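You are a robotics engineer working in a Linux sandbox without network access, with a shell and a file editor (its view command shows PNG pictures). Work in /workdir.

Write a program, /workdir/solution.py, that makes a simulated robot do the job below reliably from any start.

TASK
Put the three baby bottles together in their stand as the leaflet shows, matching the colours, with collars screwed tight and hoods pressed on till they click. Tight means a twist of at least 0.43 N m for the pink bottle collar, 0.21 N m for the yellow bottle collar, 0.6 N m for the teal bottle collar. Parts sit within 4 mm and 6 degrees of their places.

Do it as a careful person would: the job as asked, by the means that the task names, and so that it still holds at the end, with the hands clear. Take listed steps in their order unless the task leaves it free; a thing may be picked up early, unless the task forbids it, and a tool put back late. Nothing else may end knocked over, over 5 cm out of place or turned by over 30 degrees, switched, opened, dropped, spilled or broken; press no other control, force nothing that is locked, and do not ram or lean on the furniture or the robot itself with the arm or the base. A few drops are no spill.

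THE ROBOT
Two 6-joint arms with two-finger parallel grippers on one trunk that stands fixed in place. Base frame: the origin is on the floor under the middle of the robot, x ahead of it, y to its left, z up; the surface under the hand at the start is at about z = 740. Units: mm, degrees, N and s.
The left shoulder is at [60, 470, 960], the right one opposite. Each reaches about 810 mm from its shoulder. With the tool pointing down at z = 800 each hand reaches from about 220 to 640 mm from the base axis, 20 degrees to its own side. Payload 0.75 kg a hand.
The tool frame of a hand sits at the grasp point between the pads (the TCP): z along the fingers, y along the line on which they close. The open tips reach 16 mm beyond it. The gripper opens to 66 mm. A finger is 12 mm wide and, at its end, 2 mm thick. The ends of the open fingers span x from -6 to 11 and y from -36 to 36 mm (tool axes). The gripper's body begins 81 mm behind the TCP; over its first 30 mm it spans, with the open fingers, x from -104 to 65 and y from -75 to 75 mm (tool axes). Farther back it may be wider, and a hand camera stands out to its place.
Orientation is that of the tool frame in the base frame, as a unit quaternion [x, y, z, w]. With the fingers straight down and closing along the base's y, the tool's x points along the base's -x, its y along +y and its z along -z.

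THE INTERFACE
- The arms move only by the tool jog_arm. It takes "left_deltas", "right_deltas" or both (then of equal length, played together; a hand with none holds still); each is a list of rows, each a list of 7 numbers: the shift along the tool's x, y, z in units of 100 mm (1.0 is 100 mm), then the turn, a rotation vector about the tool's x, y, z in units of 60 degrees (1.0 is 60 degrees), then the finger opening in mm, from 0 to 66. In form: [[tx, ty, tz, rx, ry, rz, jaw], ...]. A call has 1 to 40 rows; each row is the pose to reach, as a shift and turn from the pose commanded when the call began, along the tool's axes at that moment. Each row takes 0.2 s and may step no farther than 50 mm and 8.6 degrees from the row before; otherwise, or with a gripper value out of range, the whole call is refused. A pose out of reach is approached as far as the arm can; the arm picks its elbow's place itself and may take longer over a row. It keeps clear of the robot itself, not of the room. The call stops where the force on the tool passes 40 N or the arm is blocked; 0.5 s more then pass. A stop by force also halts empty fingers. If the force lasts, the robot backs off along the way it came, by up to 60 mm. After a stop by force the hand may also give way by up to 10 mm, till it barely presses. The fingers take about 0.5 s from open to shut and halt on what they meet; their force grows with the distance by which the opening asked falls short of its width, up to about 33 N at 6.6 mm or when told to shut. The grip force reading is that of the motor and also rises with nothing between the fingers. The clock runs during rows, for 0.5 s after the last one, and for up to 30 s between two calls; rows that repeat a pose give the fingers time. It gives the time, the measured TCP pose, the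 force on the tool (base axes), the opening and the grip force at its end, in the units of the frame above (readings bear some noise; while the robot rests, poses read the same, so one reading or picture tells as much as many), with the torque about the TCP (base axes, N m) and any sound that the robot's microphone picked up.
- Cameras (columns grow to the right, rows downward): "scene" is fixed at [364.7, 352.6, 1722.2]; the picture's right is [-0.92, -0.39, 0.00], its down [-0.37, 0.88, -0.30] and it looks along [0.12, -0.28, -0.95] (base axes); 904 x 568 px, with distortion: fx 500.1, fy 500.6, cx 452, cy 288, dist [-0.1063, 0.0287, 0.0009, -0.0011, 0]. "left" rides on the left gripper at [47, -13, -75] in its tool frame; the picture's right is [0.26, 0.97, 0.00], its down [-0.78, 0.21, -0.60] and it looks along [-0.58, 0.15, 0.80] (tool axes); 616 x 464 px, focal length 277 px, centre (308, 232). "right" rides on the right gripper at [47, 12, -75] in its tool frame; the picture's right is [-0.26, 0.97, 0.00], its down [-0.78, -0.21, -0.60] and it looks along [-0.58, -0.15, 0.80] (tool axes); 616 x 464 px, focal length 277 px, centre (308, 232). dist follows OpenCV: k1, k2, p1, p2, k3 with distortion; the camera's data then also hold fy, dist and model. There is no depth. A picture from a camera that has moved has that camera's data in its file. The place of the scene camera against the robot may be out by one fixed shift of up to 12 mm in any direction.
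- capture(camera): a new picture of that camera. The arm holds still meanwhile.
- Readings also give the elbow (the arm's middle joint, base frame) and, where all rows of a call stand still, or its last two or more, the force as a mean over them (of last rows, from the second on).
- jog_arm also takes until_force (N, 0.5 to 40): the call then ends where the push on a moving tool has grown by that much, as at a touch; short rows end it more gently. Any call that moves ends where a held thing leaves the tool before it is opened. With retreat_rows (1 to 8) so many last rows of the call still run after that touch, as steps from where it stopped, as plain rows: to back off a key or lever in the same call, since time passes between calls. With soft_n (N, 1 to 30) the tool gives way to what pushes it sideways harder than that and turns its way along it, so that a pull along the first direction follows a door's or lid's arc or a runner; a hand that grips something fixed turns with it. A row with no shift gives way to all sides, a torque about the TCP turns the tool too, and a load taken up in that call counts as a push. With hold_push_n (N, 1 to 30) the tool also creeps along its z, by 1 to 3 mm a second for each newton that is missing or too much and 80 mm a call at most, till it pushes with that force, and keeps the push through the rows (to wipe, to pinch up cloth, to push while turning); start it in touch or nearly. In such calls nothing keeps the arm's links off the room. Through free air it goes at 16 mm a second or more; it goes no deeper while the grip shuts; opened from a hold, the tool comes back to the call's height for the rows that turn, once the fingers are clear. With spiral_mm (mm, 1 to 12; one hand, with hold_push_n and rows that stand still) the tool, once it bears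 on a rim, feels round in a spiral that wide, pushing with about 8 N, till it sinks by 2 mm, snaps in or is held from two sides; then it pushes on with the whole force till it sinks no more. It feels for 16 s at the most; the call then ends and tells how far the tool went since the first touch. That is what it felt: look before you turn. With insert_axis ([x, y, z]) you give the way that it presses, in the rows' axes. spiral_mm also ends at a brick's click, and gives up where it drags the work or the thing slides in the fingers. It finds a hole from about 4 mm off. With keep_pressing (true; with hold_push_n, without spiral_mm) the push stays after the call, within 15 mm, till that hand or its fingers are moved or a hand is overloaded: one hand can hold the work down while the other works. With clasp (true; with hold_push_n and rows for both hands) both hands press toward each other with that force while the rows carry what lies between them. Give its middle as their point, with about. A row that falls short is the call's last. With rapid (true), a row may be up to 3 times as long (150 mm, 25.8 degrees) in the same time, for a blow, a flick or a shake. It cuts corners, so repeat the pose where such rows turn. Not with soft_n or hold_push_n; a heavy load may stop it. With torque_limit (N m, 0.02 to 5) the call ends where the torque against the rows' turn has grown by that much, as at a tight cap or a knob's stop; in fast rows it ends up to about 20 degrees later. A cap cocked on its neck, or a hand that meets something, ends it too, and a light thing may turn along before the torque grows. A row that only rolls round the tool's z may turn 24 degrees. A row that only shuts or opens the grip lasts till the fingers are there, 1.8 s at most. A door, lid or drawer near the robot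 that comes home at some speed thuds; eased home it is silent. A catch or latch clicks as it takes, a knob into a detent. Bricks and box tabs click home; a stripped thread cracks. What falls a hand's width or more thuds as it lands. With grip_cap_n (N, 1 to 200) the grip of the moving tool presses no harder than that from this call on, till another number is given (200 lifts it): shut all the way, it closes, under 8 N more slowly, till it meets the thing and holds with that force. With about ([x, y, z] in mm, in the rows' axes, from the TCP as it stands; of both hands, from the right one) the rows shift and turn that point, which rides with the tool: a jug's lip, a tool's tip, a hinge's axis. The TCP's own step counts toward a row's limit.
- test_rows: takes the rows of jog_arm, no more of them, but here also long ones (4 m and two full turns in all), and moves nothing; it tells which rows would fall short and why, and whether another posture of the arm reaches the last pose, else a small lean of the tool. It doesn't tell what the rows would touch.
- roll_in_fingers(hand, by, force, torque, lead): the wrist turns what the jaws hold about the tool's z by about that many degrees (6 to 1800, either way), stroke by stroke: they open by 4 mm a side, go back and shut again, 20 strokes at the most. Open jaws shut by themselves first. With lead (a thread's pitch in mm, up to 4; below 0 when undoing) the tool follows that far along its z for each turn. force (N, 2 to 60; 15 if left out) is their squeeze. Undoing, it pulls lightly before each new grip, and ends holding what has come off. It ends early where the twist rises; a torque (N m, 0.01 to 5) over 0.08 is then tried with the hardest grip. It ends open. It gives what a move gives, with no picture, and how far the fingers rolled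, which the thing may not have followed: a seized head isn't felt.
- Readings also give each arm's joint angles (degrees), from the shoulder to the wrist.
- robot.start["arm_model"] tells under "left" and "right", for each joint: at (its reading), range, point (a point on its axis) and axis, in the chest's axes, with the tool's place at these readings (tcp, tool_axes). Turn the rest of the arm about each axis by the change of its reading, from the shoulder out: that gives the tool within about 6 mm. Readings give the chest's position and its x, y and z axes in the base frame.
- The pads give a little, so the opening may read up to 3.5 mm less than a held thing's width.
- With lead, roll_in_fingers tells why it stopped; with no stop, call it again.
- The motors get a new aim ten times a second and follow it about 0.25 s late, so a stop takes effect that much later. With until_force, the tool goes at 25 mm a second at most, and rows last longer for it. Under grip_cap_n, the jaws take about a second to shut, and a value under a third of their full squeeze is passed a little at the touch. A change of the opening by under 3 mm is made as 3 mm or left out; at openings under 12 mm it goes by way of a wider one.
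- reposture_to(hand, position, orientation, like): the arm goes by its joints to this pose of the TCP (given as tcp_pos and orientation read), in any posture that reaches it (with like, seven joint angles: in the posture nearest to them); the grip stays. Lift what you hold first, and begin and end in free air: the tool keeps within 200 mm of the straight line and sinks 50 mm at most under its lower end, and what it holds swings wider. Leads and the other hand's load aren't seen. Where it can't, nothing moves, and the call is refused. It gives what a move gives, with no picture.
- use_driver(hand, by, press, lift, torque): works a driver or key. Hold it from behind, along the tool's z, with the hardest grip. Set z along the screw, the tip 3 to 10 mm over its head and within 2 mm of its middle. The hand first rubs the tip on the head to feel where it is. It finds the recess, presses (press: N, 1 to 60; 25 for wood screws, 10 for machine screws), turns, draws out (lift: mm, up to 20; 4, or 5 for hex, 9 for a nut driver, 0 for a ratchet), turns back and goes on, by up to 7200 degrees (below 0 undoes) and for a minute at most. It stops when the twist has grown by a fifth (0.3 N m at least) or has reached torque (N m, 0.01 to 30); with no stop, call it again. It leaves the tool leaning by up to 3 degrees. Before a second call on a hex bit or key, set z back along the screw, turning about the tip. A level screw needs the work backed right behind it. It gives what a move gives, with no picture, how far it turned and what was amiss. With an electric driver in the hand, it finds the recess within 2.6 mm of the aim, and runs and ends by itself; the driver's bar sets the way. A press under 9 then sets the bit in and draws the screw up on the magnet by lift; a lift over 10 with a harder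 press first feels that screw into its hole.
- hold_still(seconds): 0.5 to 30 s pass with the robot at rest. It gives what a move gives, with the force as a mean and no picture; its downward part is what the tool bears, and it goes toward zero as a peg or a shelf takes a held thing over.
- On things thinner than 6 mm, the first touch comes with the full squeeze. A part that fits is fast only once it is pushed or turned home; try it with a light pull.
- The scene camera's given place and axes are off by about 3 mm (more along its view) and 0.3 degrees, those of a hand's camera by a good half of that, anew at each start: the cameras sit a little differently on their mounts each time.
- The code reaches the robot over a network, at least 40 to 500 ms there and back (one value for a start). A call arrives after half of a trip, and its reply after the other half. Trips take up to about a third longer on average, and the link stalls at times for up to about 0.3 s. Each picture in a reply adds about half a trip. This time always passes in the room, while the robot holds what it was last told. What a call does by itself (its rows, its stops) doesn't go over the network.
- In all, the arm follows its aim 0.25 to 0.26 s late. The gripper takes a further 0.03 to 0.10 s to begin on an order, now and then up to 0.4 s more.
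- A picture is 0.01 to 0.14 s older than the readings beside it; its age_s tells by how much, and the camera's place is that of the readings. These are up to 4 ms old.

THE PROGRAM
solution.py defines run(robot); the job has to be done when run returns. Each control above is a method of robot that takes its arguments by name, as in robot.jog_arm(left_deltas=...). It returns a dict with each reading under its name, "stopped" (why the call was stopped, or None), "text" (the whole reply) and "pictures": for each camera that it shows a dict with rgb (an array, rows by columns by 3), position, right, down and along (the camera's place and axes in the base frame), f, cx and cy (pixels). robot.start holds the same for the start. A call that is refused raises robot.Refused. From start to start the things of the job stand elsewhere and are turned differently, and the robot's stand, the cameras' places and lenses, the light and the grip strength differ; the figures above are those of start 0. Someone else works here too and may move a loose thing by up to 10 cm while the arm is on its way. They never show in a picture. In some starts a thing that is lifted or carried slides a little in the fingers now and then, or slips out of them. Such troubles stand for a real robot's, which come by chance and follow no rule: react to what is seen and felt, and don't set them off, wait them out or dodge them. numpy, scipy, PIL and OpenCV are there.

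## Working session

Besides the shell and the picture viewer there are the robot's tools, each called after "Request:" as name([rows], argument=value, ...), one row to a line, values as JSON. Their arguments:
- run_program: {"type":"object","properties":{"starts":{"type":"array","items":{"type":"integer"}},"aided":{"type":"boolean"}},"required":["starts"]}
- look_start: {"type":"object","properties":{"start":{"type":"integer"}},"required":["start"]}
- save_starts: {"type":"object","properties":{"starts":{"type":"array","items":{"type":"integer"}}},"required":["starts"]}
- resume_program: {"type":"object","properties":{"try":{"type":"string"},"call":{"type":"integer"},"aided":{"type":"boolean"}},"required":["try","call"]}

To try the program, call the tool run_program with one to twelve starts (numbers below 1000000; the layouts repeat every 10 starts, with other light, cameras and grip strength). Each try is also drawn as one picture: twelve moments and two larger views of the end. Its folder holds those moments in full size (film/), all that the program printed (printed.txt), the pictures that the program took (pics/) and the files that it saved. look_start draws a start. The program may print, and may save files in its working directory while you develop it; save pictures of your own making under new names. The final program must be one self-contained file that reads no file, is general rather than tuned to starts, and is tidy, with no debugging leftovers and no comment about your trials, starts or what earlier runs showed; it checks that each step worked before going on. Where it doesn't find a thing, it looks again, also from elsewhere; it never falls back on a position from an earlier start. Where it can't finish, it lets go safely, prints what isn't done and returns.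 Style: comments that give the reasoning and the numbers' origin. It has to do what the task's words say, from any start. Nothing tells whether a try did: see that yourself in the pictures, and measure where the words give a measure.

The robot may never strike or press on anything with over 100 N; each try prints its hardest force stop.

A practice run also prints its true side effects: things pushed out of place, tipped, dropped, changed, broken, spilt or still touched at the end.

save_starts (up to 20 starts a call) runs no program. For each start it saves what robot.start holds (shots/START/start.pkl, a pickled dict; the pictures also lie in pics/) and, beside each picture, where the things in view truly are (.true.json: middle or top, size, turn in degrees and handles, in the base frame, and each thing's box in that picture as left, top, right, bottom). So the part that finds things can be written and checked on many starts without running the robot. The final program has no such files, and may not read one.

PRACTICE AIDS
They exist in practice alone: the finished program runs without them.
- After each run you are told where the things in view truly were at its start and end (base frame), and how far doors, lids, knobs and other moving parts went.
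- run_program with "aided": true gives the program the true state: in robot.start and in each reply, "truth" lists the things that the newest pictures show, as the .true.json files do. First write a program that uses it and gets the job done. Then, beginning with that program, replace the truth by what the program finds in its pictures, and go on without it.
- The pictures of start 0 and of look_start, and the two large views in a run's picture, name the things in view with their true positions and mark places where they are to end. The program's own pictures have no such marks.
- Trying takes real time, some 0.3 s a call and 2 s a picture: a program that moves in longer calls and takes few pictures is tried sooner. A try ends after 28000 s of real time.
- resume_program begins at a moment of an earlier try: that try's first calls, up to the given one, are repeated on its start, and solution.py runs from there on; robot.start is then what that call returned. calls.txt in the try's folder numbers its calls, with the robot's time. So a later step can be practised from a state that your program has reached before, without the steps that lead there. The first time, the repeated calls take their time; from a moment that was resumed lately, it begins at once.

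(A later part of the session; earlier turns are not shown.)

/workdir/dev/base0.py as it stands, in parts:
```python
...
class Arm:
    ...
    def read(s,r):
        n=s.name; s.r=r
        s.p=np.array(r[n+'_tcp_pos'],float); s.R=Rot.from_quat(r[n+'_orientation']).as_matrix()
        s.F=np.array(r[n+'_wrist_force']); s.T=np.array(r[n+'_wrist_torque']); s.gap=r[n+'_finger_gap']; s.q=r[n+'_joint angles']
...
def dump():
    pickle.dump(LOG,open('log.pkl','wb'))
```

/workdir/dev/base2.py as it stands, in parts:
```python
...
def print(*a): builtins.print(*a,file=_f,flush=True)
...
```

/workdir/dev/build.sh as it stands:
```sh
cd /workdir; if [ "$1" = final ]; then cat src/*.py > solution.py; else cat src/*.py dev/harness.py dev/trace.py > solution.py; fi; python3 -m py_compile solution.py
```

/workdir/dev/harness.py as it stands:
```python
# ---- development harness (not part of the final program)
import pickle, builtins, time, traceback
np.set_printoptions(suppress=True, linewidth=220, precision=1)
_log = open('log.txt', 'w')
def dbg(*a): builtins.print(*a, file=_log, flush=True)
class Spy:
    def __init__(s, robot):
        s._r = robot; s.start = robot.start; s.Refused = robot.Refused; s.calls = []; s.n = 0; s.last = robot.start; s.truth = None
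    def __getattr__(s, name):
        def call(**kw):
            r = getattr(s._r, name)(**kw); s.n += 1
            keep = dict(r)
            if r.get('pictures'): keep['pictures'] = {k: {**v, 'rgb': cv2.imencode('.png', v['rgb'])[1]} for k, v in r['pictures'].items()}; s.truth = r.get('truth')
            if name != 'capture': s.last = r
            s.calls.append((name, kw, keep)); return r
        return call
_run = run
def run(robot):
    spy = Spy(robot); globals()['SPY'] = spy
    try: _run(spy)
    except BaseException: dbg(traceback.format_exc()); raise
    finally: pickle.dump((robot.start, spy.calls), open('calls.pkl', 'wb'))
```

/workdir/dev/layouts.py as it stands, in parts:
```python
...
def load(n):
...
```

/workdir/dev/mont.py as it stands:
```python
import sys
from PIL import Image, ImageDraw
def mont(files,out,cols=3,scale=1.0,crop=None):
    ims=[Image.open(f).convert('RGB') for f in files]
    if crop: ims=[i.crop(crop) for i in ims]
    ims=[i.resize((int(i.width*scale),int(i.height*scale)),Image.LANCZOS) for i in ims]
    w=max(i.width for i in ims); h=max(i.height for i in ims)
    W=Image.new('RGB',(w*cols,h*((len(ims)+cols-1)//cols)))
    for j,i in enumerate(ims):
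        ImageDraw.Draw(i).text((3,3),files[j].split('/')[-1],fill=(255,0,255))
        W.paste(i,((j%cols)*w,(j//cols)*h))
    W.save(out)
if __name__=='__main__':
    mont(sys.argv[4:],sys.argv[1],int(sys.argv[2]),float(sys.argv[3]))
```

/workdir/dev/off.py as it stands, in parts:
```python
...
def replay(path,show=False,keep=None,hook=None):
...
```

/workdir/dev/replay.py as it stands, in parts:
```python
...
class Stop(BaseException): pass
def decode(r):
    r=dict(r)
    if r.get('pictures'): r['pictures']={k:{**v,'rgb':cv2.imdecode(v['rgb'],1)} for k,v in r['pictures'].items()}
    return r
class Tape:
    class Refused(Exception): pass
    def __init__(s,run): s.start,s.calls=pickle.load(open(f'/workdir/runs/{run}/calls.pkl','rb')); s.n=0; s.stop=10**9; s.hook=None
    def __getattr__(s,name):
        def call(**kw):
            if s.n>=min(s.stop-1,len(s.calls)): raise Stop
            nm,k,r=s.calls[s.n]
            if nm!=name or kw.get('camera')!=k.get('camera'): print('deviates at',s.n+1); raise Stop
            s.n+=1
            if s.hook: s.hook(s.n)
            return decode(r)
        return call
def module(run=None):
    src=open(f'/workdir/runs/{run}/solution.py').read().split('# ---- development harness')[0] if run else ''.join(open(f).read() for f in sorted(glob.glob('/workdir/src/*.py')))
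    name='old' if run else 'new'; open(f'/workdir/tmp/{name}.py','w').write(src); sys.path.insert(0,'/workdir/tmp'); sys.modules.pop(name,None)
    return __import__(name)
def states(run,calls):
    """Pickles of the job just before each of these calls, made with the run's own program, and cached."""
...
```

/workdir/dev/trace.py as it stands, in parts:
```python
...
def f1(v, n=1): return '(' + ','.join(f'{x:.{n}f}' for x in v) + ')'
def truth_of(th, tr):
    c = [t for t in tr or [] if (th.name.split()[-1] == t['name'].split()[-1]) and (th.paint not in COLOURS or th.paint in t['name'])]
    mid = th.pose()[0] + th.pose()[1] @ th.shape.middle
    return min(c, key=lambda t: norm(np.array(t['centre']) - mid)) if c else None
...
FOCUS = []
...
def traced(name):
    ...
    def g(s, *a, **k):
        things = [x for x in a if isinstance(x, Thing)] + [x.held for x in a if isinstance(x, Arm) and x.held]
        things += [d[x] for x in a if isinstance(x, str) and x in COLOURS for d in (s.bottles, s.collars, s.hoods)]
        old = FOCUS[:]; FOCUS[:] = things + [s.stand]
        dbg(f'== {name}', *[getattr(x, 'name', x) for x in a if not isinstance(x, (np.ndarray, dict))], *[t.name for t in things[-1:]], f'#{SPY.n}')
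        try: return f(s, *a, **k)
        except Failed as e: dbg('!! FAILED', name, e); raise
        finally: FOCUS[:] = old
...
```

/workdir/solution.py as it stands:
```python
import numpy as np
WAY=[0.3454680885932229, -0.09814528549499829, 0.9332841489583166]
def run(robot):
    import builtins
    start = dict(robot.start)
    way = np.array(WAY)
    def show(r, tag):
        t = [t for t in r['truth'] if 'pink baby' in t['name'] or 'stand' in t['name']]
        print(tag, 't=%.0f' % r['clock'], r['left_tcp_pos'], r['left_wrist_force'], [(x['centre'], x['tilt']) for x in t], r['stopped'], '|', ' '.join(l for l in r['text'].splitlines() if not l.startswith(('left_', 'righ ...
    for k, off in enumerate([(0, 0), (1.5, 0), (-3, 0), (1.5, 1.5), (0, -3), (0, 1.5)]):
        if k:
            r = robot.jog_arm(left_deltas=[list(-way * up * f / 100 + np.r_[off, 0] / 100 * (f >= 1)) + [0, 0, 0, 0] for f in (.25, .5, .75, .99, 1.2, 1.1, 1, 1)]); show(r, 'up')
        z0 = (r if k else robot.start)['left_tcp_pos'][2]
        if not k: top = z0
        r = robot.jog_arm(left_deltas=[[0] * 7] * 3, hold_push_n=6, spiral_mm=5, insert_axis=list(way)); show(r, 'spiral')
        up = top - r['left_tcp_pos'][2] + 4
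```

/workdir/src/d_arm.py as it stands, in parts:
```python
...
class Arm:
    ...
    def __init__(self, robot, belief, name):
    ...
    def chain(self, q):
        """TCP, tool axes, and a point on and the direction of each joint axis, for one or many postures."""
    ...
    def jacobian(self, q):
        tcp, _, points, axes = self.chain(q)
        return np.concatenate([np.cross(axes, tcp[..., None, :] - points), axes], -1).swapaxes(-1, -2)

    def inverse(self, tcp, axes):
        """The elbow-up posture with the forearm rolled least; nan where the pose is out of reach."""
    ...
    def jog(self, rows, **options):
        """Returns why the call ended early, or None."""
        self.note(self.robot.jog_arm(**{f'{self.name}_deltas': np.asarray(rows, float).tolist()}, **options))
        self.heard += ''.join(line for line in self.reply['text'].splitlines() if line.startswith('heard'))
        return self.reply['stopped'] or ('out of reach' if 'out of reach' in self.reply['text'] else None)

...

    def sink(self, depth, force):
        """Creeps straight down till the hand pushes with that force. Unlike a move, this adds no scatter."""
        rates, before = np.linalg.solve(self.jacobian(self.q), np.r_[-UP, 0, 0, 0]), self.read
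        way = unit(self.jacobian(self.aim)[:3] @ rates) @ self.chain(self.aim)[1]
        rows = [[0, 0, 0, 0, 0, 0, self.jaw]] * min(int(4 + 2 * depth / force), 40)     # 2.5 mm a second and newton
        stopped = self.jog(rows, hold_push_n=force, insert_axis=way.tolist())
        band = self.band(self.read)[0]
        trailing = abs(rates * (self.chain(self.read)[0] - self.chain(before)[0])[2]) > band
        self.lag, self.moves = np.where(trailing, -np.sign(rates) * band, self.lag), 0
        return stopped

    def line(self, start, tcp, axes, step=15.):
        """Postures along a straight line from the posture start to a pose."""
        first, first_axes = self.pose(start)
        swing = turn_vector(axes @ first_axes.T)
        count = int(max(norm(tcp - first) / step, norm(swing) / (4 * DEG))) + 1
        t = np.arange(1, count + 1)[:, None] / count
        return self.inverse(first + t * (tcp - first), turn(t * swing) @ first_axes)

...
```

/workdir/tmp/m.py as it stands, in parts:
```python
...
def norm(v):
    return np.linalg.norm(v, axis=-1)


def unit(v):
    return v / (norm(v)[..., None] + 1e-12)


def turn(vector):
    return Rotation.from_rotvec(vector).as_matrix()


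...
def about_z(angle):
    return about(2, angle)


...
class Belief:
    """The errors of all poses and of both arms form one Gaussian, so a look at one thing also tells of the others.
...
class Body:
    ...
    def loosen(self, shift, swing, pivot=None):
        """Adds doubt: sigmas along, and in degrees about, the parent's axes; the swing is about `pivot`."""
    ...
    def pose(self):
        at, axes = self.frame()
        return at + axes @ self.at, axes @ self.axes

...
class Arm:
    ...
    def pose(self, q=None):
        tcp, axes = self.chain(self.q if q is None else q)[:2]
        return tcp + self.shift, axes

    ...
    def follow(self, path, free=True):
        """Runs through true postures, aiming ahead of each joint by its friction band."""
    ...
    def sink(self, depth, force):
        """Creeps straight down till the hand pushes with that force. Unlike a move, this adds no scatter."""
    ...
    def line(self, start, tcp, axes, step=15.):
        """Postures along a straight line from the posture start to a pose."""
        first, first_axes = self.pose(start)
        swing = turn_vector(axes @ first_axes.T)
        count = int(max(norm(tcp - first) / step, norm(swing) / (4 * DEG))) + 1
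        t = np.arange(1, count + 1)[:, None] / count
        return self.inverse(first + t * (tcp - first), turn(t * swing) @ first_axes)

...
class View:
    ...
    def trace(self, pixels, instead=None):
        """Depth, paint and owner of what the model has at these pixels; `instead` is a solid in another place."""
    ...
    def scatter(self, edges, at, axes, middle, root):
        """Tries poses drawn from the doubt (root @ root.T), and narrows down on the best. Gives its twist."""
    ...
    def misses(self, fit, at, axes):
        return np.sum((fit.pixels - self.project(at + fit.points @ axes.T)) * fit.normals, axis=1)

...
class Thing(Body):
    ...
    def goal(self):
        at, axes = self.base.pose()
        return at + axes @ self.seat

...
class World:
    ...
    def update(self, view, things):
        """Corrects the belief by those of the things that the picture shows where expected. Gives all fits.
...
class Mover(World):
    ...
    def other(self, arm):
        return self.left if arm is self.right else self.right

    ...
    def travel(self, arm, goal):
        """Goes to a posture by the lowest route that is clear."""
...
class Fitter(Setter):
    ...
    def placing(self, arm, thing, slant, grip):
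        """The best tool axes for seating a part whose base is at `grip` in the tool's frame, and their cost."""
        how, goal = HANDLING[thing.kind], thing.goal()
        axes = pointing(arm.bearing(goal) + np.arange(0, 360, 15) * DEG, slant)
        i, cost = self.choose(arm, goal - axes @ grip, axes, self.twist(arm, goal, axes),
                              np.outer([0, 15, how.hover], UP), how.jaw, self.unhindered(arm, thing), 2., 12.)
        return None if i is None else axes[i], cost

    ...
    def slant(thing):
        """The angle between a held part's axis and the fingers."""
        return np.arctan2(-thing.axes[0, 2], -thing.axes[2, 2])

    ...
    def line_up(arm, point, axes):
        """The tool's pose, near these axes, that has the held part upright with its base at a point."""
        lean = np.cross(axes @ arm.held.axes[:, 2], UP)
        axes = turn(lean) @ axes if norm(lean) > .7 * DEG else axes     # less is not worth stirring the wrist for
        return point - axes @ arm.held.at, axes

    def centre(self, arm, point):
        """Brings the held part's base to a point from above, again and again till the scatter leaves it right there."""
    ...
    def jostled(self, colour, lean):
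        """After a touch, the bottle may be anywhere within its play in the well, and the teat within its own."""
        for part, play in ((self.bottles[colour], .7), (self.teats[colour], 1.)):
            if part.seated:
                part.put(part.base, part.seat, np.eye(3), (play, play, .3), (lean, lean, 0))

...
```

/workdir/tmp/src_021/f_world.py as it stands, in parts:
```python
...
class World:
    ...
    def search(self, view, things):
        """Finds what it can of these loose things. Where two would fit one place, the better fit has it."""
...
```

Request:
resume_program(try="027_start1", call=82, aided=true)

```text
start 1: the program ran to its end; ended at 248 s after 11 calls; force stops 0; side effects: feeder pink is still touched; picture: runs/028_start1/film.png
truly, at the start (base frame, mm): wooden bottle stand middle [504.0, 103.0, 758.0], turned -75.0 degrees; pink baby bottle middle [676.0, 413.0, 804.0], turned -104.0 degrees; bottle teat middle [574.0, 351.0, 766.0], turned -104.0 degrees; yellow baby bottle middle [759.0, 393.0, 804.0], turned -79.0 degrees; bottle teat middle [657.0, 331.0, 766.0], turned -104.0 degrees; teal baby bottle middle [594.0, 433.0, 804.0], turned -54.0 degrees; bottle teat middle [739.0, 311.0, 766.0], turned -104.0 degrees; pink bottle collar middle [518.0, -113.0, 755.0], turned -101.0 degrees; pink bottle hood middle [337.0, -160.0, 766.0], turned -101.0 degrees; yellow bottle collar middle [351.0, -82.0, 755.0], turned -101.0 degrees; yellow bottle hood middle [420.0, -176.0, 766.0], turned -101.0 degrees; teal bottle collar middle [435.0, -97.0, 755.0], turned -101.0 degrees; teal bottle hood middle [504.0, -192.0, 766.0], turned -101.0 degrees; drying tray middle [667.0, 374.0, 747.0], turned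 -104.0 degrees; drying tray middle [427.0, -137.0, 747.0], turned -101.0 degrees
truly, at the end (base frame, mm): wooden bottle stand middle [347.0, 93.0, 758.0], turned -11.0 degrees; pink baby bottle middle [265.0, 124.0, 835.0], turned -159.0 degrees; bottle teat middle [574.0, 351.0, 766.0], turned -104.0 degrees; yellow baby bottle middle [759.0, 393.0, 804.0], turned -79.0 degrees; bottle teat middle [657.0, 331.0, 766.0], turned -104.0 degrees; teal baby bottle middle [434.0, 76.0, 805.0], turned -99.0 degrees; bottle teat middle [739.0, 311.0, 766.0], turned -104.0 degrees; pink bottle collar middle [518.0, -113.0, 755.0], turned -101.0 degrees; pink bottle hood middle [337.0, -160.0, 766.0], turned -101.0 degrees; yellow bottle collar middle [351.0, -82.0, 755.0], turned -101.0 degrees; yellow bottle hood middle [420.0, -176.0, 766.0], turned -101.0 degrees; teal bottle collar middle [435.0, -97.0, 755.0], turned -101.0 degrees; teal bottle hood middle [504.0, -192.0, 766.0], turned -101.0 degrees; drying tray middle [427.0, -137.0, 747.0], turned -101.0 degrees
.0, 91.0, 758.0], 0), ([262.0, 106.0, 805.0], 1)] stopped in row 3 (left hand): it sank and bears again, or is held from two sides; the commanded pose is now the measured one | left joints allow a turn about the tool's z of: [170.0, -180.0] the left tool went since the first touch: [0.5, -1.5, -26.4] stopped in row 3 (left hand): it sank and bears again, or is held from two sides; the commanded pose is now the measured one
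up t=161 [260.3, 104.5, 855.5] [0.3, -4.0, -2.2] [([346.0, 93.0, 758.0], 0), ([259.0, 109.0, 836.0], 1)] None | left joints allow a turn about the tool's z of: [170.0, -180.0]
spiral t=179 [249.9, 95.7, 854.4] [5.2, -8.9, 6.7] [([347.0, 93.0, 758.0], 0), ([250.0, 100.0, 835.0], 0)] None | left joints allow a turn about the tool's z of: [180.0, -170.0] the left tool went since the first touch: [-12.7, -4.4, -0.8]
up t=181 [246.5, 101.5, 854.3] [-1.4, 1.8, 0.3] [([347.0, 93.0, 758.0], 0), ([246.0, 107.0, 835.0], 0)] None | left joints allow a turn about the tool's z of: [180.0, -170.0]
spiral t=199 [247.1, 107.1, 853.4] [-3.5, -2.5, 10.4] [([347.0, 93.0, 758.0], 0), ([246.0, 112.0, 835.0], 1)] None | left joints allow a turn about the tool's z of: [180.0, -170.0] the left tool went since the first touch: [-0.1, 7.4, -0.7]
up t=201 [248.1, 113.0, 853.2] [-0.2, -2.1, 1.0] [([347.0, 93.0, 758.0], 0), ([247.0, 118.0, 835.0], 1)] None | left joints allow a turn about the tool's z of: [180.0, -170.0]
spiral t=213 [259.9, 115.5, 852.7] [-5.0, 6.7, 8.4] [([347.0, 93.0, 758.0], 0), ([258.0, 121.0, 835.0], 6)] None | left joints allow a turn about the tool's z of: [170.0, -170.0] the left tool went since the first touch: [9.6, 3.5, -0.6]
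up t=215 [257.8, 116.4, 852.9] [0.6, 0.6, -2.1] [([347.0, 93.0, 758.0], 0), ([256.0, 123.0, 836.0], 7)] None | left joints allow a turn about the tool's z of: [180.0, -170.0]
spiral t=228 [269.5, 119.1, 853.1] [-5.5, 6.9, 9.0] [([347.0, 93.0, 758.0], 0), ([269.0, 125.0, 836.0], 3)] None | left joints allow a turn about the tool's z of: [170.0, -170.0] the left tool went since the first touch: [9.8, 6.7, 1.0]
up t=230 [269.2, 120.9, 853.4] [-3.1, 3.2, -0.8] [([347.0, 93.0, 758.0], 0), ([268.0, 126.0, 836.0], 5)] None | left joints allow a turn about the tool's z of: [170.0, -170.0]
spiral t=248 [265.4, 118.5, 851.5] [4.7, -8.0, 9.2] [([347.0, 93.0, 758.0], 0), ([265.0, 124.0, 835.0], 0)] None | left joints allow a turn about the tool's z of: [180.0, -170.0] the left tool went since the first touch: [-5.1, 0.4, -1.9]
```

```bash
cd /workdir && cat > dev/x2.py <<'E'

def run(robot):
    np.set_printoptions(suppress=True, precision=1)
    robot.start['arm_model'] = MODEL
    arm = Arm(robot, Belief(), 'left'); arm.jaw = 0
    def truth():
        t = {('b' if 'baby' in t['name'] else 's'): t for t in arm.reply['truth'] if 'pink baby' in t['name'] or 'stand' in t['name']}
        return t
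    def err():
        t = truth(); return np.array(t['b']['centre']) - t['s']['centre'] + about_z(t['s']['yaw'] * DEG) @ [88, 0, 0]
    top, axes = arm.pose()
    def to(p):
        for k in range(8):
            above = arm.line(arm.q, p + 5 * UP, axes, 6.)
            arm.follow(np.vstack([above, arm.line(above[-1], p, axes, 3.)]))
            if norm((arm.pose()[0] - p)[:2]) < .6: break
    way = np.array(WAY); down = axes @ way
    side = unit(np.cross(way, [0, 1, 0])); other = np.cross(way, side)
    k = 0
    for method in ('circle', 'spiral2', 'circle6', 'spiral3'):
        for ang in (0, 90, 180, 270):
            arm.follow(arm.line(arm.q, arm.pose()[0] - down * (top[2] + 4 - arm.pose()[0][2]), axes, 5.))
            es = []
            for _ in range(2):
                to(top + 2 * UP); es.append(err()[:2] - (arm.pose()[0] - top)[:2])
            top[:2] -= np.mean(es, axis=0)
            to(top + 2 * UP + about_z(ang * DEG) @ [1.8, 0, 0]); e0 = err(); s0 = truth()['s']['centre']; t0 = arm.reply['clock']
            if method[0] == 's':
                st = arm.jog([[0] * 7] * 3, hold_push_n=6, spiral_mm=int(method[-1]), insert_axis=list(way))
            else:
                arm.sink(12, 3); e1 = err()
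                t = np.linspace(0, 1, 37)[1:]; r = 4.5 * np.minimum(t * 1.2, 6 * (1 - t)) / 100; a = t * 6 * np.pi
                rows = np.c_[np.outer(r * np.cos(a), side) + np.outer(r * np.sin(a), other), np.zeros((36, 4))]
                st = arm.jog(rows, hold_push_n=6 if method[-1] == '6' else 3, insert_axis=list(way))
            arm.moves = 0; arm.lag = arm.lag * 0
            print(method, ang, e0, '->', err(), 'tilt', truth()['b']['tilt'], 'stand', np.subtract(truth()['s']['centre'], s0), 't %.0f' % (arm.reply['clock'] - t0), arm.force, (st or '')[28:60])
E
cat > dev/mkx.py <<'E'
import pickle,sys,glob
st,c=pickle.load(open('/workdir/runs/027_start1/calls.pkl','rb'))
open('/workdir/solution.py','w').write(''.join(open(f).read() for f in sorted(glob.glob('/workdir/src/*.py')))+'\nWAY=%r\nMODEL=%r\n'%(c[84][1]['insert_axis'],st['arm_model'])+open(sys.argv[1]).read())
E
python3 dev/mkx.py dev/x2.py
```

```text
(no output)
```

Request:
resume_program(try="027_start1", call=82, aided=true)

```text
start 1: the program ran to its end; ended at 714 s after 242 calls; force stops 0; side effects: feeder stand is still touched; feeder pink is still touched; picture: runs/029_start1/film.png
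truly, at the start (base frame, mm): wooden bottle stand middle [504.0, 103.0, 758.0], turned -75.0 degrees; pink baby bottle middle [676.0, 413.0, 804.0], turned -104.0 degrees; bottle teat middle [574.0, 351.0, 766.0], turned -104.0 degrees; yellow baby bottle middle [759.0, 393.0, 804.0], turned -79.0 degrees; bottle teat middle [657.0, 331.0, 766.0], turned -104.0 degrees; teal baby bottle middle [594.0, 433.0, 804.0], turned -54.0 degrees; bottle teat middle [739.0, 311.0, 766.0], turned -104.0 degrees; pink bottle collar middle [518.0, -113.0, 755.0], turned -101.0 degrees; pink bottle hood middle [337.0, -160.0, 766.0], turned -101.0 degrees; yellow bottle collar middle [351.0, -82.0, 755.0], turned -101.0 degrees; yellow bottle hood middle [420.0, -176.0, 766.0], turned -101.0 degrees; teal bottle collar middle [435.0, -97.0, 755.0], turned -101.0 degrees; teal bottle hood middle [504.0, -192.0, 766.0], turned -101.0 degrees; drying tray middle [667.0, 374.0, 747.0], turned -104.0 degrees; drying tray middle [427.0, -137.0, 747.0], turned -101.0 degrees
truly, at the end (base frame, mm): wooden bottle stand middle [315.0, 127.0, 758.0], turned -23.0 degrees; pink baby bottle middle [240.0, 152.0, 827.0], turned -157.0 degrees; bottle teat middle [574.0, 351.0, 766.0], turned -104.0 degrees; yellow baby bottle middle [759.0, 393.0, 804.0], turned -79.0 degrees; bottle teat middle [657.0, 331.0, 766.0], turned -104.0 degrees; teal baby bottle middle [397.0, 93.0, 805.0], turned -111.0 degrees; bottle teat middle [739.0, 311.0, 766.0], turned -104.0 degrees; pink bottle collar middle [518.0, -113.0, 755.0], turned -101.0 degrees; pink bottle hood middle [337.0, -160.0, 766.0], turned -101.0 degrees; yellow bottle collar middle [351.0, -82.0, 755.0], turned -101.0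 degrees; yellow bottle hood middle [420.0, -176.0, 766.0], turned -101.0 degrees; teal bottle collar middle [435.0, -97.0, 755.0], turned -101.0 degrees; teal bottle hood middle [504.0, -192.0, 766.0], turned -101.0 degrees; drying tray middle [427.0, -137.0, 747.0], turned -101.0 degrees
circle 0 [ 1.4  0.2 81. ] -> [ 1.4  1.2 47. ] tilt 0 stand [0. 1. 0.] t 11 [-2.7  4.6  3.3] 
circle 90 [ 0.1  1.7 82. ] -> [ 0.1  0.7 47. ] tilt 0 stand [1. 2. 0.] t 11 [-2.1  3.3 10.8] 
circle 180 [-2.3  0.2 82. ] -> [-0.6 -1.3 47. ] tilt 0 stand [-1.  1.  0.] t 11 [-4.8  4.9 11.6] 
circle 270 [ 0.  -1.8 81. ] -> [ 0.4  0.7 52. ] tilt 1 stand [0. 0. 0.] t 11 [0.  1.1 2.8] 
spiral2 0 [ 2.   1.2 81. ] -> [ 1.  -0.8 47. ] tilt 1 stand [0. 0. 0.] t 20 [ 0.9 -7.9  9.5] 
spiral2 90 [-0.8  1.3 81. ] -> [ 2.2  0.3 47. ] tilt 1 stand [0. 1. 0.] t 19 [-0.3 -1.3  4.5] 
spiral2 180 [-1.3  0.8 83. ] -> [ 0.2 -3.6 71. ] tilt 5 stand [-3.  1.  0.] t 18 [ 3.1 -1.7  9.4] 
spiral2 270 [-1.3 -1.1 82. ] -> [ 5.2 -8.5 60. ] tilt 12 stand [-8.  6.  0.] t 19 [ 0.2 -0.3  0.9] : it sank and bears again, or is
circle6 0 [ 2.6  0.  82. ] -> [ 2.6 -2.  75. ] tilt 14 stand [0. 0. 0.] t 11 [-3.  -0.2  9.1] 
circle6 90 [-0.4  3.  83. ] -> [-0.4  0.  75. ] tilt 16 stand [0. 0. 0.] t 11 [-1.6  0.6  7.3] 
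circle6 180 [-2.4  0.  84. ] -> [ 0.6 -3.  74. ] tilt 18 stand [0. 0. 0.] t 11 [-0.2  0.5  8.8] 
circle6 270 [-0.4 -2.  85. ] -> [ 1.6 -5.  73. ] tilt 22 stand [0. 0. 0.] t 11 [-0.4 -1.4  9.9] 
spiral3 0 [ 2.6  0.  85. ] -> [ 4.  -8.4 71. ] tilt 29 stand [-4.  3.  0.] t 18 [ 0.1 -0.2  3.5] 
spiral3 90 [-0.6  2.2 85. ] -> [ 0.6 -1.  75. ] tilt 34 stand [-7.  0.  0.] t 11 [ 3.7 -0.7  6.6] 
spiral3 180 [-2.   0.6 85. ] -> [ 4.  -8.4 71. ] tilt 43 stand [-1.  2.  0.] t 18 [11.9 -7.5  8.4] 
spiral3 270 [ 0.  -1.4 88. ] -> [ 6.  -9.4 68. ] tilt 52 stand [0. 1. 0.] t 16 [4.1 4.  6.2]
```

```bash
cd /workdir && export OMP_NUM_THREADS=1 && ls runs/027_start1/pics | head -5; ls runs/027_start1/pics | wc -l; grep -c capture runs/027_start1/calls.txt
cat > dev/state.py <<'E'
# ---- development snapshots (not part of the final program)
import copy
def snapshot(job):
    mem = job.belief.members; ix = lambda o: None if o is None else ('#', mem.index(o))
    keys = 'parent at axes base seat known seen missed sightings whites lag moves jaw read held gap errors'.split()
    out = []
    for m in mem:
        d = {k: (ix(v) if k in ('parent', 'base', 'held') else copy.deepcopy(v)) for k, v in vars(m).items() if k in keys}
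        if getattr(m, 'shape', None) is not None: d['squash'] = m.shape.squash.copy()
        out.append(d)
    return dict(members=out, cov=job.belief.cov.copy(), job={k: copy.deepcopy(v) for k, v in vars(job).items() if k in ('labels', 'twists', 'clicked', 'home')})
def restore(job, s):
    mem = job.belief.members; job.belief.cov = s['cov'].copy(); vars(job).update(copy.deepcopy(s['job']))
    for m, d in zip(mem, s['members']):
        for k, v in d.items():
            if k == 'squash': m.shape.squash[:] = v
            elif k == 'errors': m.errors[:] = v
            else: setattr(m, k, mem[v[1]] if isinstance(v, tuple) and v[0] == '#' else copy.deepcopy(v))
E
cat > dev/mkstates.py <<'E'
# states.pkl for a run that did not save one
import sys; sys.path.insert(0,'/workdir/dev')
from replay import *
exec(open('/workdir/dev/state.py').read())
run=sys.argv[1]; m=module(run); tape=Tape(run); job=m.Job(tape); S={}
for name in ('bring_stand','take','put','tighten','press','check','find'):
    def g(*a,f=getattr(job,name),name=name): S[tape.n]=snapshot(job); return f(*a)
    setattr(job,name,g)
try: job.run()
except Stop: pass
pickle.dump((tape.start,S),open(f'/workdir/runs/{run}/states.pkl','wb')); print(run,list(S))
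E
cat > dev/resume.py <<'E'
# resume.py RUN CALL [script]: builds a solution.py that goes on from a saved state; the script may define go_on(job)
import pickle,sys,glob,base64,zlib,os
start,S=pickle.load(open(f'/workdir/runs/{sys.argv[1]}/states.pkl','rb'))
start=dict(start); start['pictures']={k:{a:b for a,b in v.items() if a!='rgb'} for k,v in start['pictures'].items()}
blob=base64.b64encode(zlib.compress(pickle.dumps((start,S[int(sys.argv[2])])))).decode()
rd=lambda f:open(f).read()
src=''.join(map(rd,sorted(glob.glob('/workdir/src/*.py'))))
src+=f'''
def go_on(job): job.run()
def run(robot):
    import base64,zlib
    start,s=pickle.loads(zlib.decompress(base64.b64decode({blob!r})))
    now,robot.start=robot.start,start
    job=Job(robot); restore(job,s); go_on(job)
'''+(rd(sys.argv[3]) if len(sys.argv)>3 else '')+rd('/workdir/dev/harness.py')+rd('/workdir/dev/state.py')+rd('/workdir/dev/trace.py')
open('/workdir/solution.py','w').write(src); compile(src,'solution.py','exec')
E
(python3 dev/mkstates.py 027_start1 2>&1 | tail -1 | cut -c1-300 & sleep 3; python3 dev/mkstates.py 027_start2 2>&1 | tail -1| cut -c1-300; wait)
```

```text
000_left.json
000_left.png
000_right.json
000_right.png
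000_scene.json
482
238
027_start1 [17, 29, 36, 52, 59, 159, 166, 173, 189, 198, 223, 230, 243, 250, 273, 280, 294, 301, 333, 341, 354, 361, 379, 422, 459, 495, 504, 518, 525, 547, 554, 561, 582, 589, 596, 610, 618, 632, 643, 652, 664]
027_start2 [17, 29, 36, 99, 106, 234, 241, 249, 278, 285, 336, 343, 366, 373, 389, 396, 431, 438, 468, 475, 511, 518, 611, 651, 690, 741, 750, 763, 770, 777, 799, 806, 827, 834, 850, 857, 864, 878, 889, 898, 910]
```

```bash
cd /workdir && ls runs/027_start1/pics | tail -4; python3 - <<'E'
s=open('/workdir/dev/harness.py').read()
s=s.replace("""keep['pictures'] = {k: {**v, 'rgb': cv2.imencode('.png', v['rgb'])[1]} for k, v in r['pictures'].items()}; s.truth""","""s.pics += 1; keep['pictures'] = {k: {**v, 'rgb': f'{s.pics:03d}_{k}.png'} for k, v in r['pictures'].items()}; s.truth""")
s=s.replace("s.truth = None\n","s.truth = None; s.pics = 0; s.states = {}\n")
s=s.replace("finally: pickle.dump((robot.start, spy.calls), open('calls.pkl', 'wb'))","finally: pickle.dump((spy.start, spy.calls), open('calls.pkl', 'wb')); pickle.dump((spy.start, spy.states), open('states.pkl', 'wb'))")
open('/workdir/dev/harness.py','w').write(s)
s=open('/workdir/dev/trace.py').read()
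s=s.replace("        old = FOCUS[:];","        SPY.states[SPY.n] = snapshot(s)\n        old = FOCUS[:];")
s=s.replace("if not isinstance(x, (np.ndarray, dict))]","if not isinstance(x, (np.ndarray, dict, list, Thing))]")
open('/workdir/dev/trace.py','w').write(s)
s=open('/workdir/dev/replay.py').read()
s=s.replace("def decode(r):","def decode(r,run):").replace("cv2.imdecode(v['rgb'],1)}","cv2.imread(f'/workdir/runs/{run}/pics/'+v['rgb'])[...,::-1].copy() if isinstance(v['rgb'],str) else cv2.imdecode(v['rgb'],1)}").replace("return decode(r)","return decode(r,s.run)").replace("def __init__(s,run): s.start","def __init__(s,run): s.run=run; s.start")
open('/workdir/dev/replay.py','w').write(s)
s=open('/workdir/dev/build.sh').read().replace('dev/harness.py dev/trace.py','dev/harness.py dev/state.py dev/trace.py'); open('/workdir/dev/build.sh','w').write(s)

s=open('/workdir/src/d_arm.py').read()
a=s.index("    def sink(self"); b=s.index("    def line(self")
s=s[:a]+'''    def sink(self, depth, force, stir=0.):
        """Creeps straight down till the hand pushes with that force. Unlike a move, this adds no scatter.

        With `stir`, the hand meanwhile circles out to that radius and back, which finds a hole that it just misses.
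        """
        rates, before = np.linalg.solve(self.jacobian(self.q), np.r_[-UP, 0, 0, 0]), self.read
        way = unit(self.jacobian(self.aim)[:3] @ rates) @ self.chain(self.aim)[1]
        t = np.linspace(0, 1, 36 if stir else min(int(4 + 2 * depth / force), 40))      # 2.5 mm a second and newton
        spiral = turn(np.outer(6 * np.pi * t, way)) @ unit(np.cross(way, [0, 1, 0]))
        spiral *= stir * np.minimum(1.2 * t, 6 * (1 - t))[:, None]
        stopped = self.jog(np.c_[spiral / 100, np.tile([0, 0, 0, self.jaw], (len(t), 1))],
                           hold_push_n=force, insert_axis=way.tolist())
        band = self.band(self.read)[0]
        trailing = abs(rates * (self.chain(self.read)[0] - self.chain(before)[0])[2]) > band
        self.lag, self.moves = np.where(trailing, -np.sign(rates) * band, self.lag), 0
        return stopped

'''+s[b:]
open('/workdir/src/d_arm.py','w').write(s)
E
cat > dev/x3.py <<'E'
def go_on(job):
    arm = job.right if job.right.held else job.left; thing = arm.held; how = HANDLING[thing.kind]; FOCUS[:] = [thing, thing.base, job.teats[thing.colour]]
    look = lambda: job.look(arm.camera, job.other(arm).camera)
    def rel():
        tr = arm.reply['truth']; a, b, c, d = (truth_of(t, tr) for t in (thing, thing.base, job.bottles[thing.colour], job.stand))
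        return f"{f1(np.subtract(a['centre'], b['centre']), 0)} t{a['tilt']}/{c['tilt']} est{f1(thing.point() - thing.goal())}" if a and b and c else '?'
    axes, _ = job.placing(arm, thing, job.slant(thing), thing.at)
    job.travel(arm, arm.inverse(*job.line_up(arm, thing.goal() + how.hover * UP, axes)))
    thing.loosen((1, .2, 1), (.3, 2, .3), how.pad); look()
    for r, ang in [(0, 0)] * 3 + [(1.5, a) for a in (0, 90, 180, 270)] + [(0, 0)] * 2:
        point = lambda: thing.goal() + how.poise * UP + about_z(ang * DEG) @ [r, 0, 0]
        for _ in range(3):
            job.centre(arm, point()); look()
            if norm((thing.point() - point())[:2]) < .8: break
        out = [r, ang, rel()]
        for stir in (0, 4.5):
            arm.sink(how.poise, 2, stir)
            thing.loosen((.7, .1, .7), (.2, 2, .2), how.pad); job.stand.loosen((.5, .5, 0), (0, 0, .2)); job.jostled(thing.colour, 1.5); look()
            out += ['|', rel()]
        job.jostled(thing.colour, .3)
        print(*out)
E
python3 dev/resume.py 027_start2 750 dev/x3.py
```

```text
722_left.json
722_left.png
723_right.json
723_right.png
```

Request:
resume_program(try="027_start2", call=750, aided=true)

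```text
start 2: the program ran to its end; ended at 1527 s after 180 calls; force stops 0; side effects: feeder collar teal is still touched; feeder hood teal is still touched; picture: runs/030_start2/film.png
truly, at the start (base frame, mm): wooden bottle stand middle [465.0, 84.0, 758.0], turned -80.0 degrees; pink baby bottle middle [632.0, 397.0, 804.0], turned -106.0 degrees; bottle teat middle [526.0, 341.0, 766.0], turned -106.0 degrees; yellow baby bottle middle [713.0, 373.0, 804.0], turned -81.0 degrees; bottle teat middle [608.0, 316.0, 766.0], turned -106.0 degrees; teal baby bottle middle [550.0, 421.0, 804.0], turned -56.0 degrees; bottle teat middle [689.0, 292.0, 766.0], turned -106.0 degrees; pink bottle collar middle [653.0, -163.0, 755.0], turned -93.0 degrees; pink bottle hood middle [479.0, -234.0, 766.0], turned -93.0 degrees; yellow bottle collar middle [483.0, -154.0, 755.0], turned -93.0 degrees; yellow bottle hood middle [564.0, -239.0, 766.0], turned -93.0 degrees; teal bottle collar middle [568.0, -159.0, 755.0], turned -93.0 degrees; teal bottle hood middle [649.0, -243.0, 766.0], turned -93.0 degrees; drying tray middle [566.0, -199.0, 747.0], turned -93.0 degrees
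truly, at the end (base frame, mm): wooden bottle stand middle [346.0, 83.0, 758.0], turned -12.0 degrees; pink baby bottle middle [261.0, 101.0, 805.0], turned 179.0 degrees; yellow baby bottle middle [346.0, 83.0, 805.0], turned -164.0 degrees; bottle teat middle [345.0, 82.0, 878.0], turned -149.0 degrees; teal baby bottle middle [431.0, 64.0, 805.0], turned -102.0 degrees; bottle teat middle [261.0, 102.0, 878.0], turned -171.0 degrees; pink bottle collar middle [261.0, 101.0, 863.0], turned -80.0 degrees; pink bottle hood middle [479.0, -234.0, 766.0], turned -93.0 degrees; yellow bottle collar middle [346.0, 83.0, 863.0], turned -52.0 degrees; yellow bottle hood middle [564.0, -239.0, 766.0], turned -93.0 degrees; teal bottle collar middle [431.0, 63.0, 863.0], turned -131.0 degrees; teal bottle hood middle [432.0, 64.0, 895.0], turned -51.0 degrees; drying tray middle [566.0, -199.0, 747.0], turned -93.0 degrees; drying tray middle [620.0, 359.0, 747.0], turned -106.0 degrees
0 0 (1,2,36) t3/0 est(0.2,0.5,12.2) | (1,3,32) t1/0 est(0.4,0.9,7.6) | (0,0,26) t1/0 est(-1.0,-1.7,0.9)
0 0 (1,2,33) t5/0 est(-0.6,0.1,8.2) | (1,1,27) t5/1 est(-0.2,-1.1,2.2) | (0,0,26) t1/0 est(-0.9,-2.5,-0.9)
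0 0 (0,2,36) t1/0 est(-0.1,-0.6,9.8) | (2,4,31) t2/0 est(0.8,0.6,6.0) | (0,1,26) t2/0 est(-0.9,-2.5,0.3)
1.5 0 (2,3,35) t1/0 est(1.1,-0.4,9.4) | (2,2,32) t1/1 est(0.2,-1.0,4.8) | (0,1,26) t2/1 est(-1.2,-2.4,-1.0)
1.5 90 (1,3,36) t3/0 est(0.3,1.6,9.5) | (2,4,32) t0/0 est(1.9,4.2,6.0) | (4,8,30) t14/1 est(2.0,4.8,3.0)
1.5 180 (-1,2,35) t5/0 est(-1.9,-0.1,9.9) | (0,3,32) t4/1 est(-1.5,0.4,6.7) | (-1,4,30) t9/1 est(-1.3,0.3,3.5)
1.5 270 (0,1,31) t1/0 est(-0.5,-1.2,4.7) | (0,1,31) t1/1 est(-0.5,-0.9,5.1) | (1,0,30) t1/1 est(-0.3,-1.1,4.6)
0 0 (1,1,36) t1/0 est(-0.4,0.2,10.2) | (1,2,32) t2/1 est(0.3,1.0,6.5) | (2,3,32) t4/1 est(0.5,1.6,6.9)
0 0 (1,1,32) t3/0 est(-0.1,0.2,7.1) | (1,1,32) t3/0 est(-0.1,0.2,6.9) | (1,1,32) t4/1 est(-0.3,-0.0,7.0)
```

```bash
cd /workdir && grep look runs/030_start2/log.txt | head -14 | cut -c1-230; ls runs/030_start2/ov | head -14 | tr '\n' ' '; ls runs/030_start2/pics | head -12 | tr '\n' ' '; python3 - <<'E'
from PIL import Image
import glob
f=sorted(glob.glob('/workdir/runs/030_start2/ov/*'))
a=Image.open(f[2]); b=Image.open(f[3])
W=Image.new('RGB',(1848,928)); W.paste(a.resize((1232,928),Image.LANCZOS),(0,0)); W.paste(b,(1232,0)); W.save('/workdir/tmp/a.png')
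E
```

```text
#2 look right 0.3s fi:.89 fi:.99 th:.49!438/1(-1.3,2.5,0.0) tc:.73(-0.7,3.0,-0.5) te:1.00(-0.1,3.7,-0.4) tr:1.00!20/1
#3 look left 0.4s fi:1.00 fi:1.00 st:.99 pc:.98 yb:.92 yc:.98 tb:.93 th:.94(-0.8,2.9,0.8) tc:.95(-0.5,3.0,-0.4) te:.98 tr:.97 te:.91 ph:.96 te:.99(-0.0,3.7,-0.4) pb:.87 yh:.88!7/0
#6 look right 0.3s fi:.81 fi:1.00 th:.42!364/1(-0.7,2.5,0.7) tc:.81(-0.5,3.1,-0.4) yc:.90 st:1.00 tb:.03!22/0
#7 look left 0.4s fi:1.00 fi:1.00 st:.99 pc:.99 yb:.92 yc:.98 tb:.93 tc:.98(-0.5,3.1,-0.3) te:.98 th:.88(-0.1,2.9,2.3) tr:.97 te:.91 pb:.86 ph:.93
#23 look right 0.2s fi:.81 fi:1.00 th:.43!361/2(-0.6,2.3,0.5)<0.2/2> tc:.84(0.4,4.0,-0.3) tb:.00!0/0
#24 look left 0.4s fi:1.00 fi:1.00 st:.99 pc:.98 yb:.93 yc:.98 tb:.92 tc:.95(0.4,3.9,-0.3) te:.98 th:.88(-0.6,2.1,0.8)<0.2/2> tr:.97 te:.90 pb:.86 ph:.99
#32 look right 0.2s fi:.79 fi:.97 th:.46!359/1(-0.4,2.8,1.6)<0.2/3> tc:.87(0.4,3.9,-0.3) tb:.00!5/0
#33 look left 0.4s fi:1.00 fi:1.00 st:.99 pc:.98 yb:.92 yc:.98 tb:.92 tc:.95(0.4,3.8,-0.3) te:.97 th:.88(0.5,2.5,1.4)<0.4/3> tr:.97 te:.95 pb:.88 ph:.97
#35 look right 0.3s fi:.81 fi:1.00 th:.44!351/1(-0.5,1.9,0.8) tc:.83(-0.1,3.4,-0.1) yc:.93 tb:.01!10/0 st:1.00
#36 look left 0.4s fi:1.00 fi:1.00 st:1.00 pc:.97 yb:.91 yc:.98 tb:.91 te:.98 th:.90(-0.8,1.4,0.9) tc:1.00(-0.2,3.3,-0.1) tr:.97 te:.94 pb:.83 ph:.96!22/0
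#38 look right 0.3s fi:.89 fi:1.00 th:.41!347/1(-0.7,2.2,-0.5) tc:.88(-0.1,2.9,0.2) yc:.88 tb:.12!45/0 st:.92 te:.97
#39 look left 0.4s fi:1.00 fi:1.00 st:1.00 pc:.97 yb:.92 yc:.98 tb:.92 te:.98 th:.89(-1.0,0.7,0.5) tr:.97 te:.94 tc:.98(0.0,3.1,0.1) pb:.84 ph:.98!13/0
#41 look right 0.3s fi:.80 fi:1.00 th:.40!353/1(-0.5,1.4,0.5) tc:.87(0.4,3.4,0.1) yc:.90 st:1.00 tb:.01!16/0
#42 look left 0.4s fi:1.00 fi:1.00 st:1.00 pc:.98 yb:.91 yc:.98 tb:.93 te:.98 tc:.97(0.5,3.4,0.1) th:.87(-0.5,1.4,0.8) tr:.97 te:.94 pb:.87 ph:.95
002.jpg 003.jpg 006.jpg 007.jpg 023.jpg 024.jpg 032.jpg 033.jpg 035.jpg 036.jpg 038.jpg 039.jpg 041.jpg 042.jpg 813_right.json 813_right.png 814_left.json 814_left.png 817_right.json 817_right.png 818_left.json 818_left.png 834_right.json 834_right.png 835_left.json 835_left.png 
```

View /workdir/tmp/a.png

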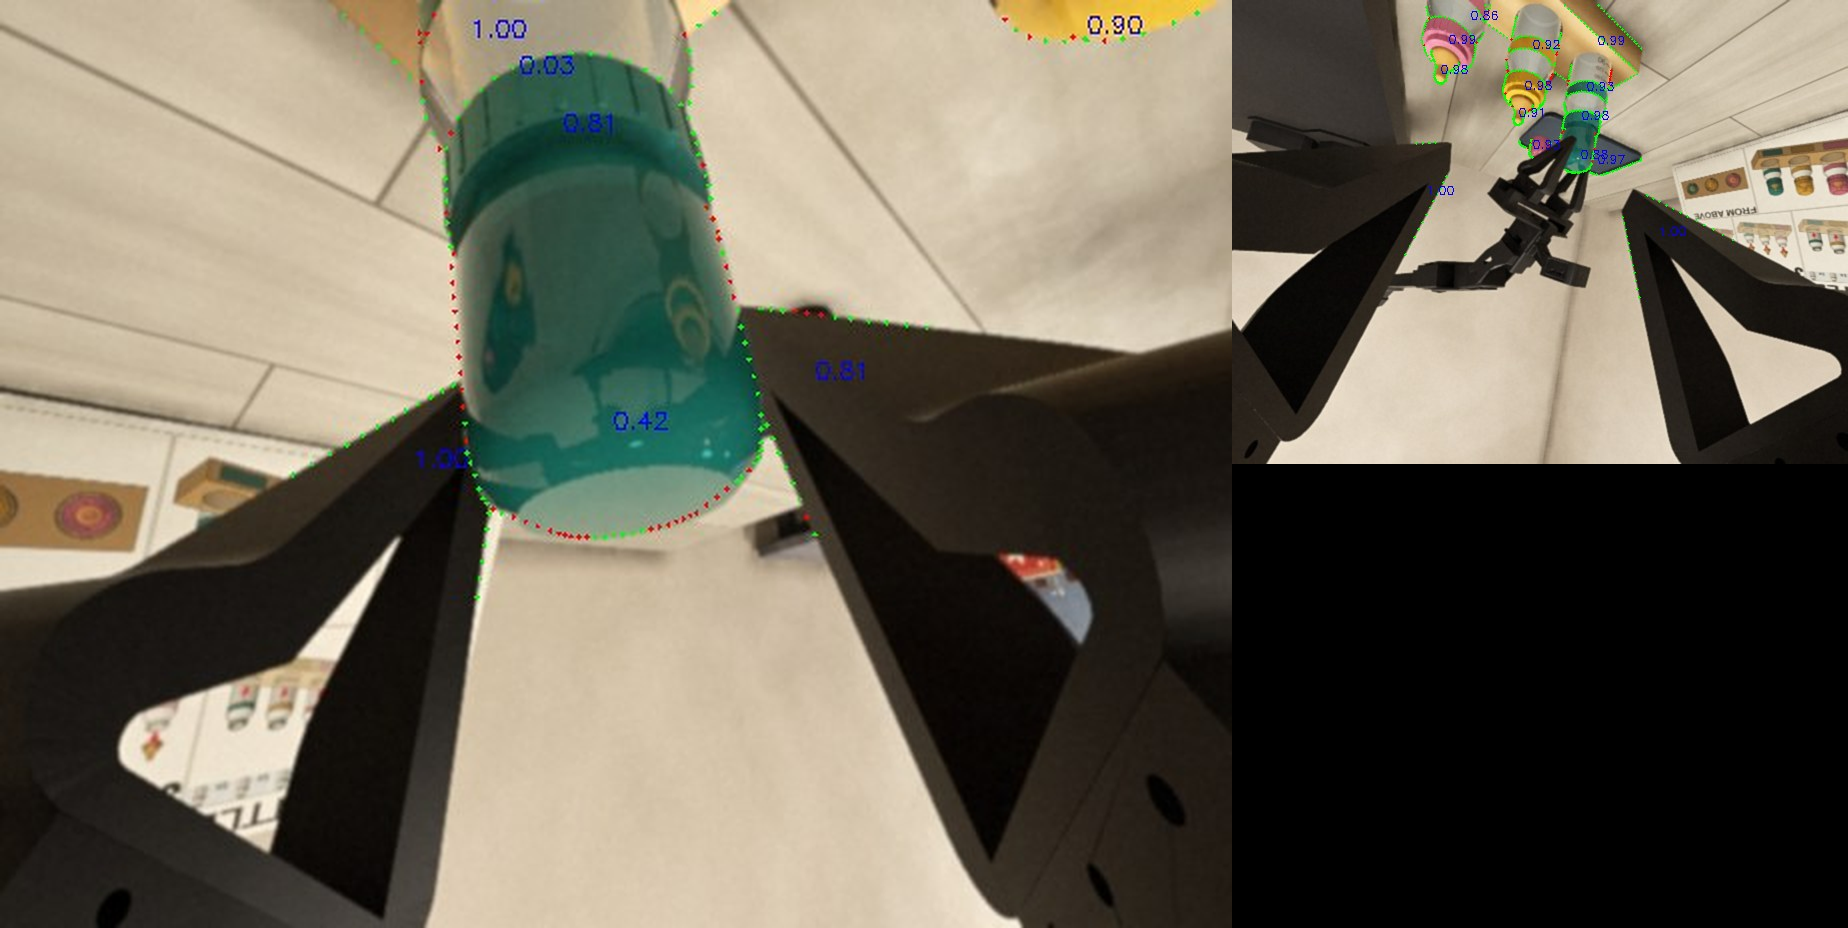

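```bash
cd /workdir && python3 - <<'E'
import re,glob,sys
sys.path.insert(0,'dev')
from mont import mont
fs=[]
for run in ('027_start0','027_start1','027_start2','027_start3'):
    L=open(f'runs/{run}/log.txt').read().splitlines(); cur=None; o=[]
    for i,l in enumerate(L):
        if l.startswith('== put'): cur=l.split(); first=True
        if 'hold_push' in l and cur and first:
            first=False; own=L[i-2]; n=int(own.split()[0][1:]); sh=''.join(w[0] for w in cur[3:-1]) if len(cur)>5 else 'te'
            o.append(sh+':'+re.search(sh+r':([.0-9]+)\S*\(',own)[1])
            if run=='027_start1' and sh[1] in 'hc' or run=='027_start3' and sh in('pb','yh','th','ph'): fs.append(f'runs/{run}/ov/{n:03d}.jpg')
    print(run,' '.join(o))
mont(fs[:4]+fs[6:12],'tmp/a.png',5,1.3,(160,0,450,330))
E
```

```text
027_start0 tb:.75 pb:.71 yb:.69 te:.88 te:.75 te:.79 pc:.89 yc:.79 tc:.87 yh:.48 ph:.51 th:.40
027_start1 tb:.64 pb:.70 pb:.71 yb:.66 te:.82 te:.84 te:.76 pc:.90 yc:.91 tc:.90 yh:.69 ph:.66 ph:.68 ph:.68 th:.48
027_start2 tb:.73 pb:.74 pb:.73 yb:.70 te:.82 te:.78 te:.72 pc:.92 yc:.92 tc:.90 th:.43 th:.48 yh:.62 ph:.53 ph:.58
027_start3 yb:.67 pb:.68 pb:.67 tb:.70 te:.77 te:.73 te:.84 pc:.88 yc:.90 tc:.94 th:.44 yh:.60 ph:.56 ph:.49
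```

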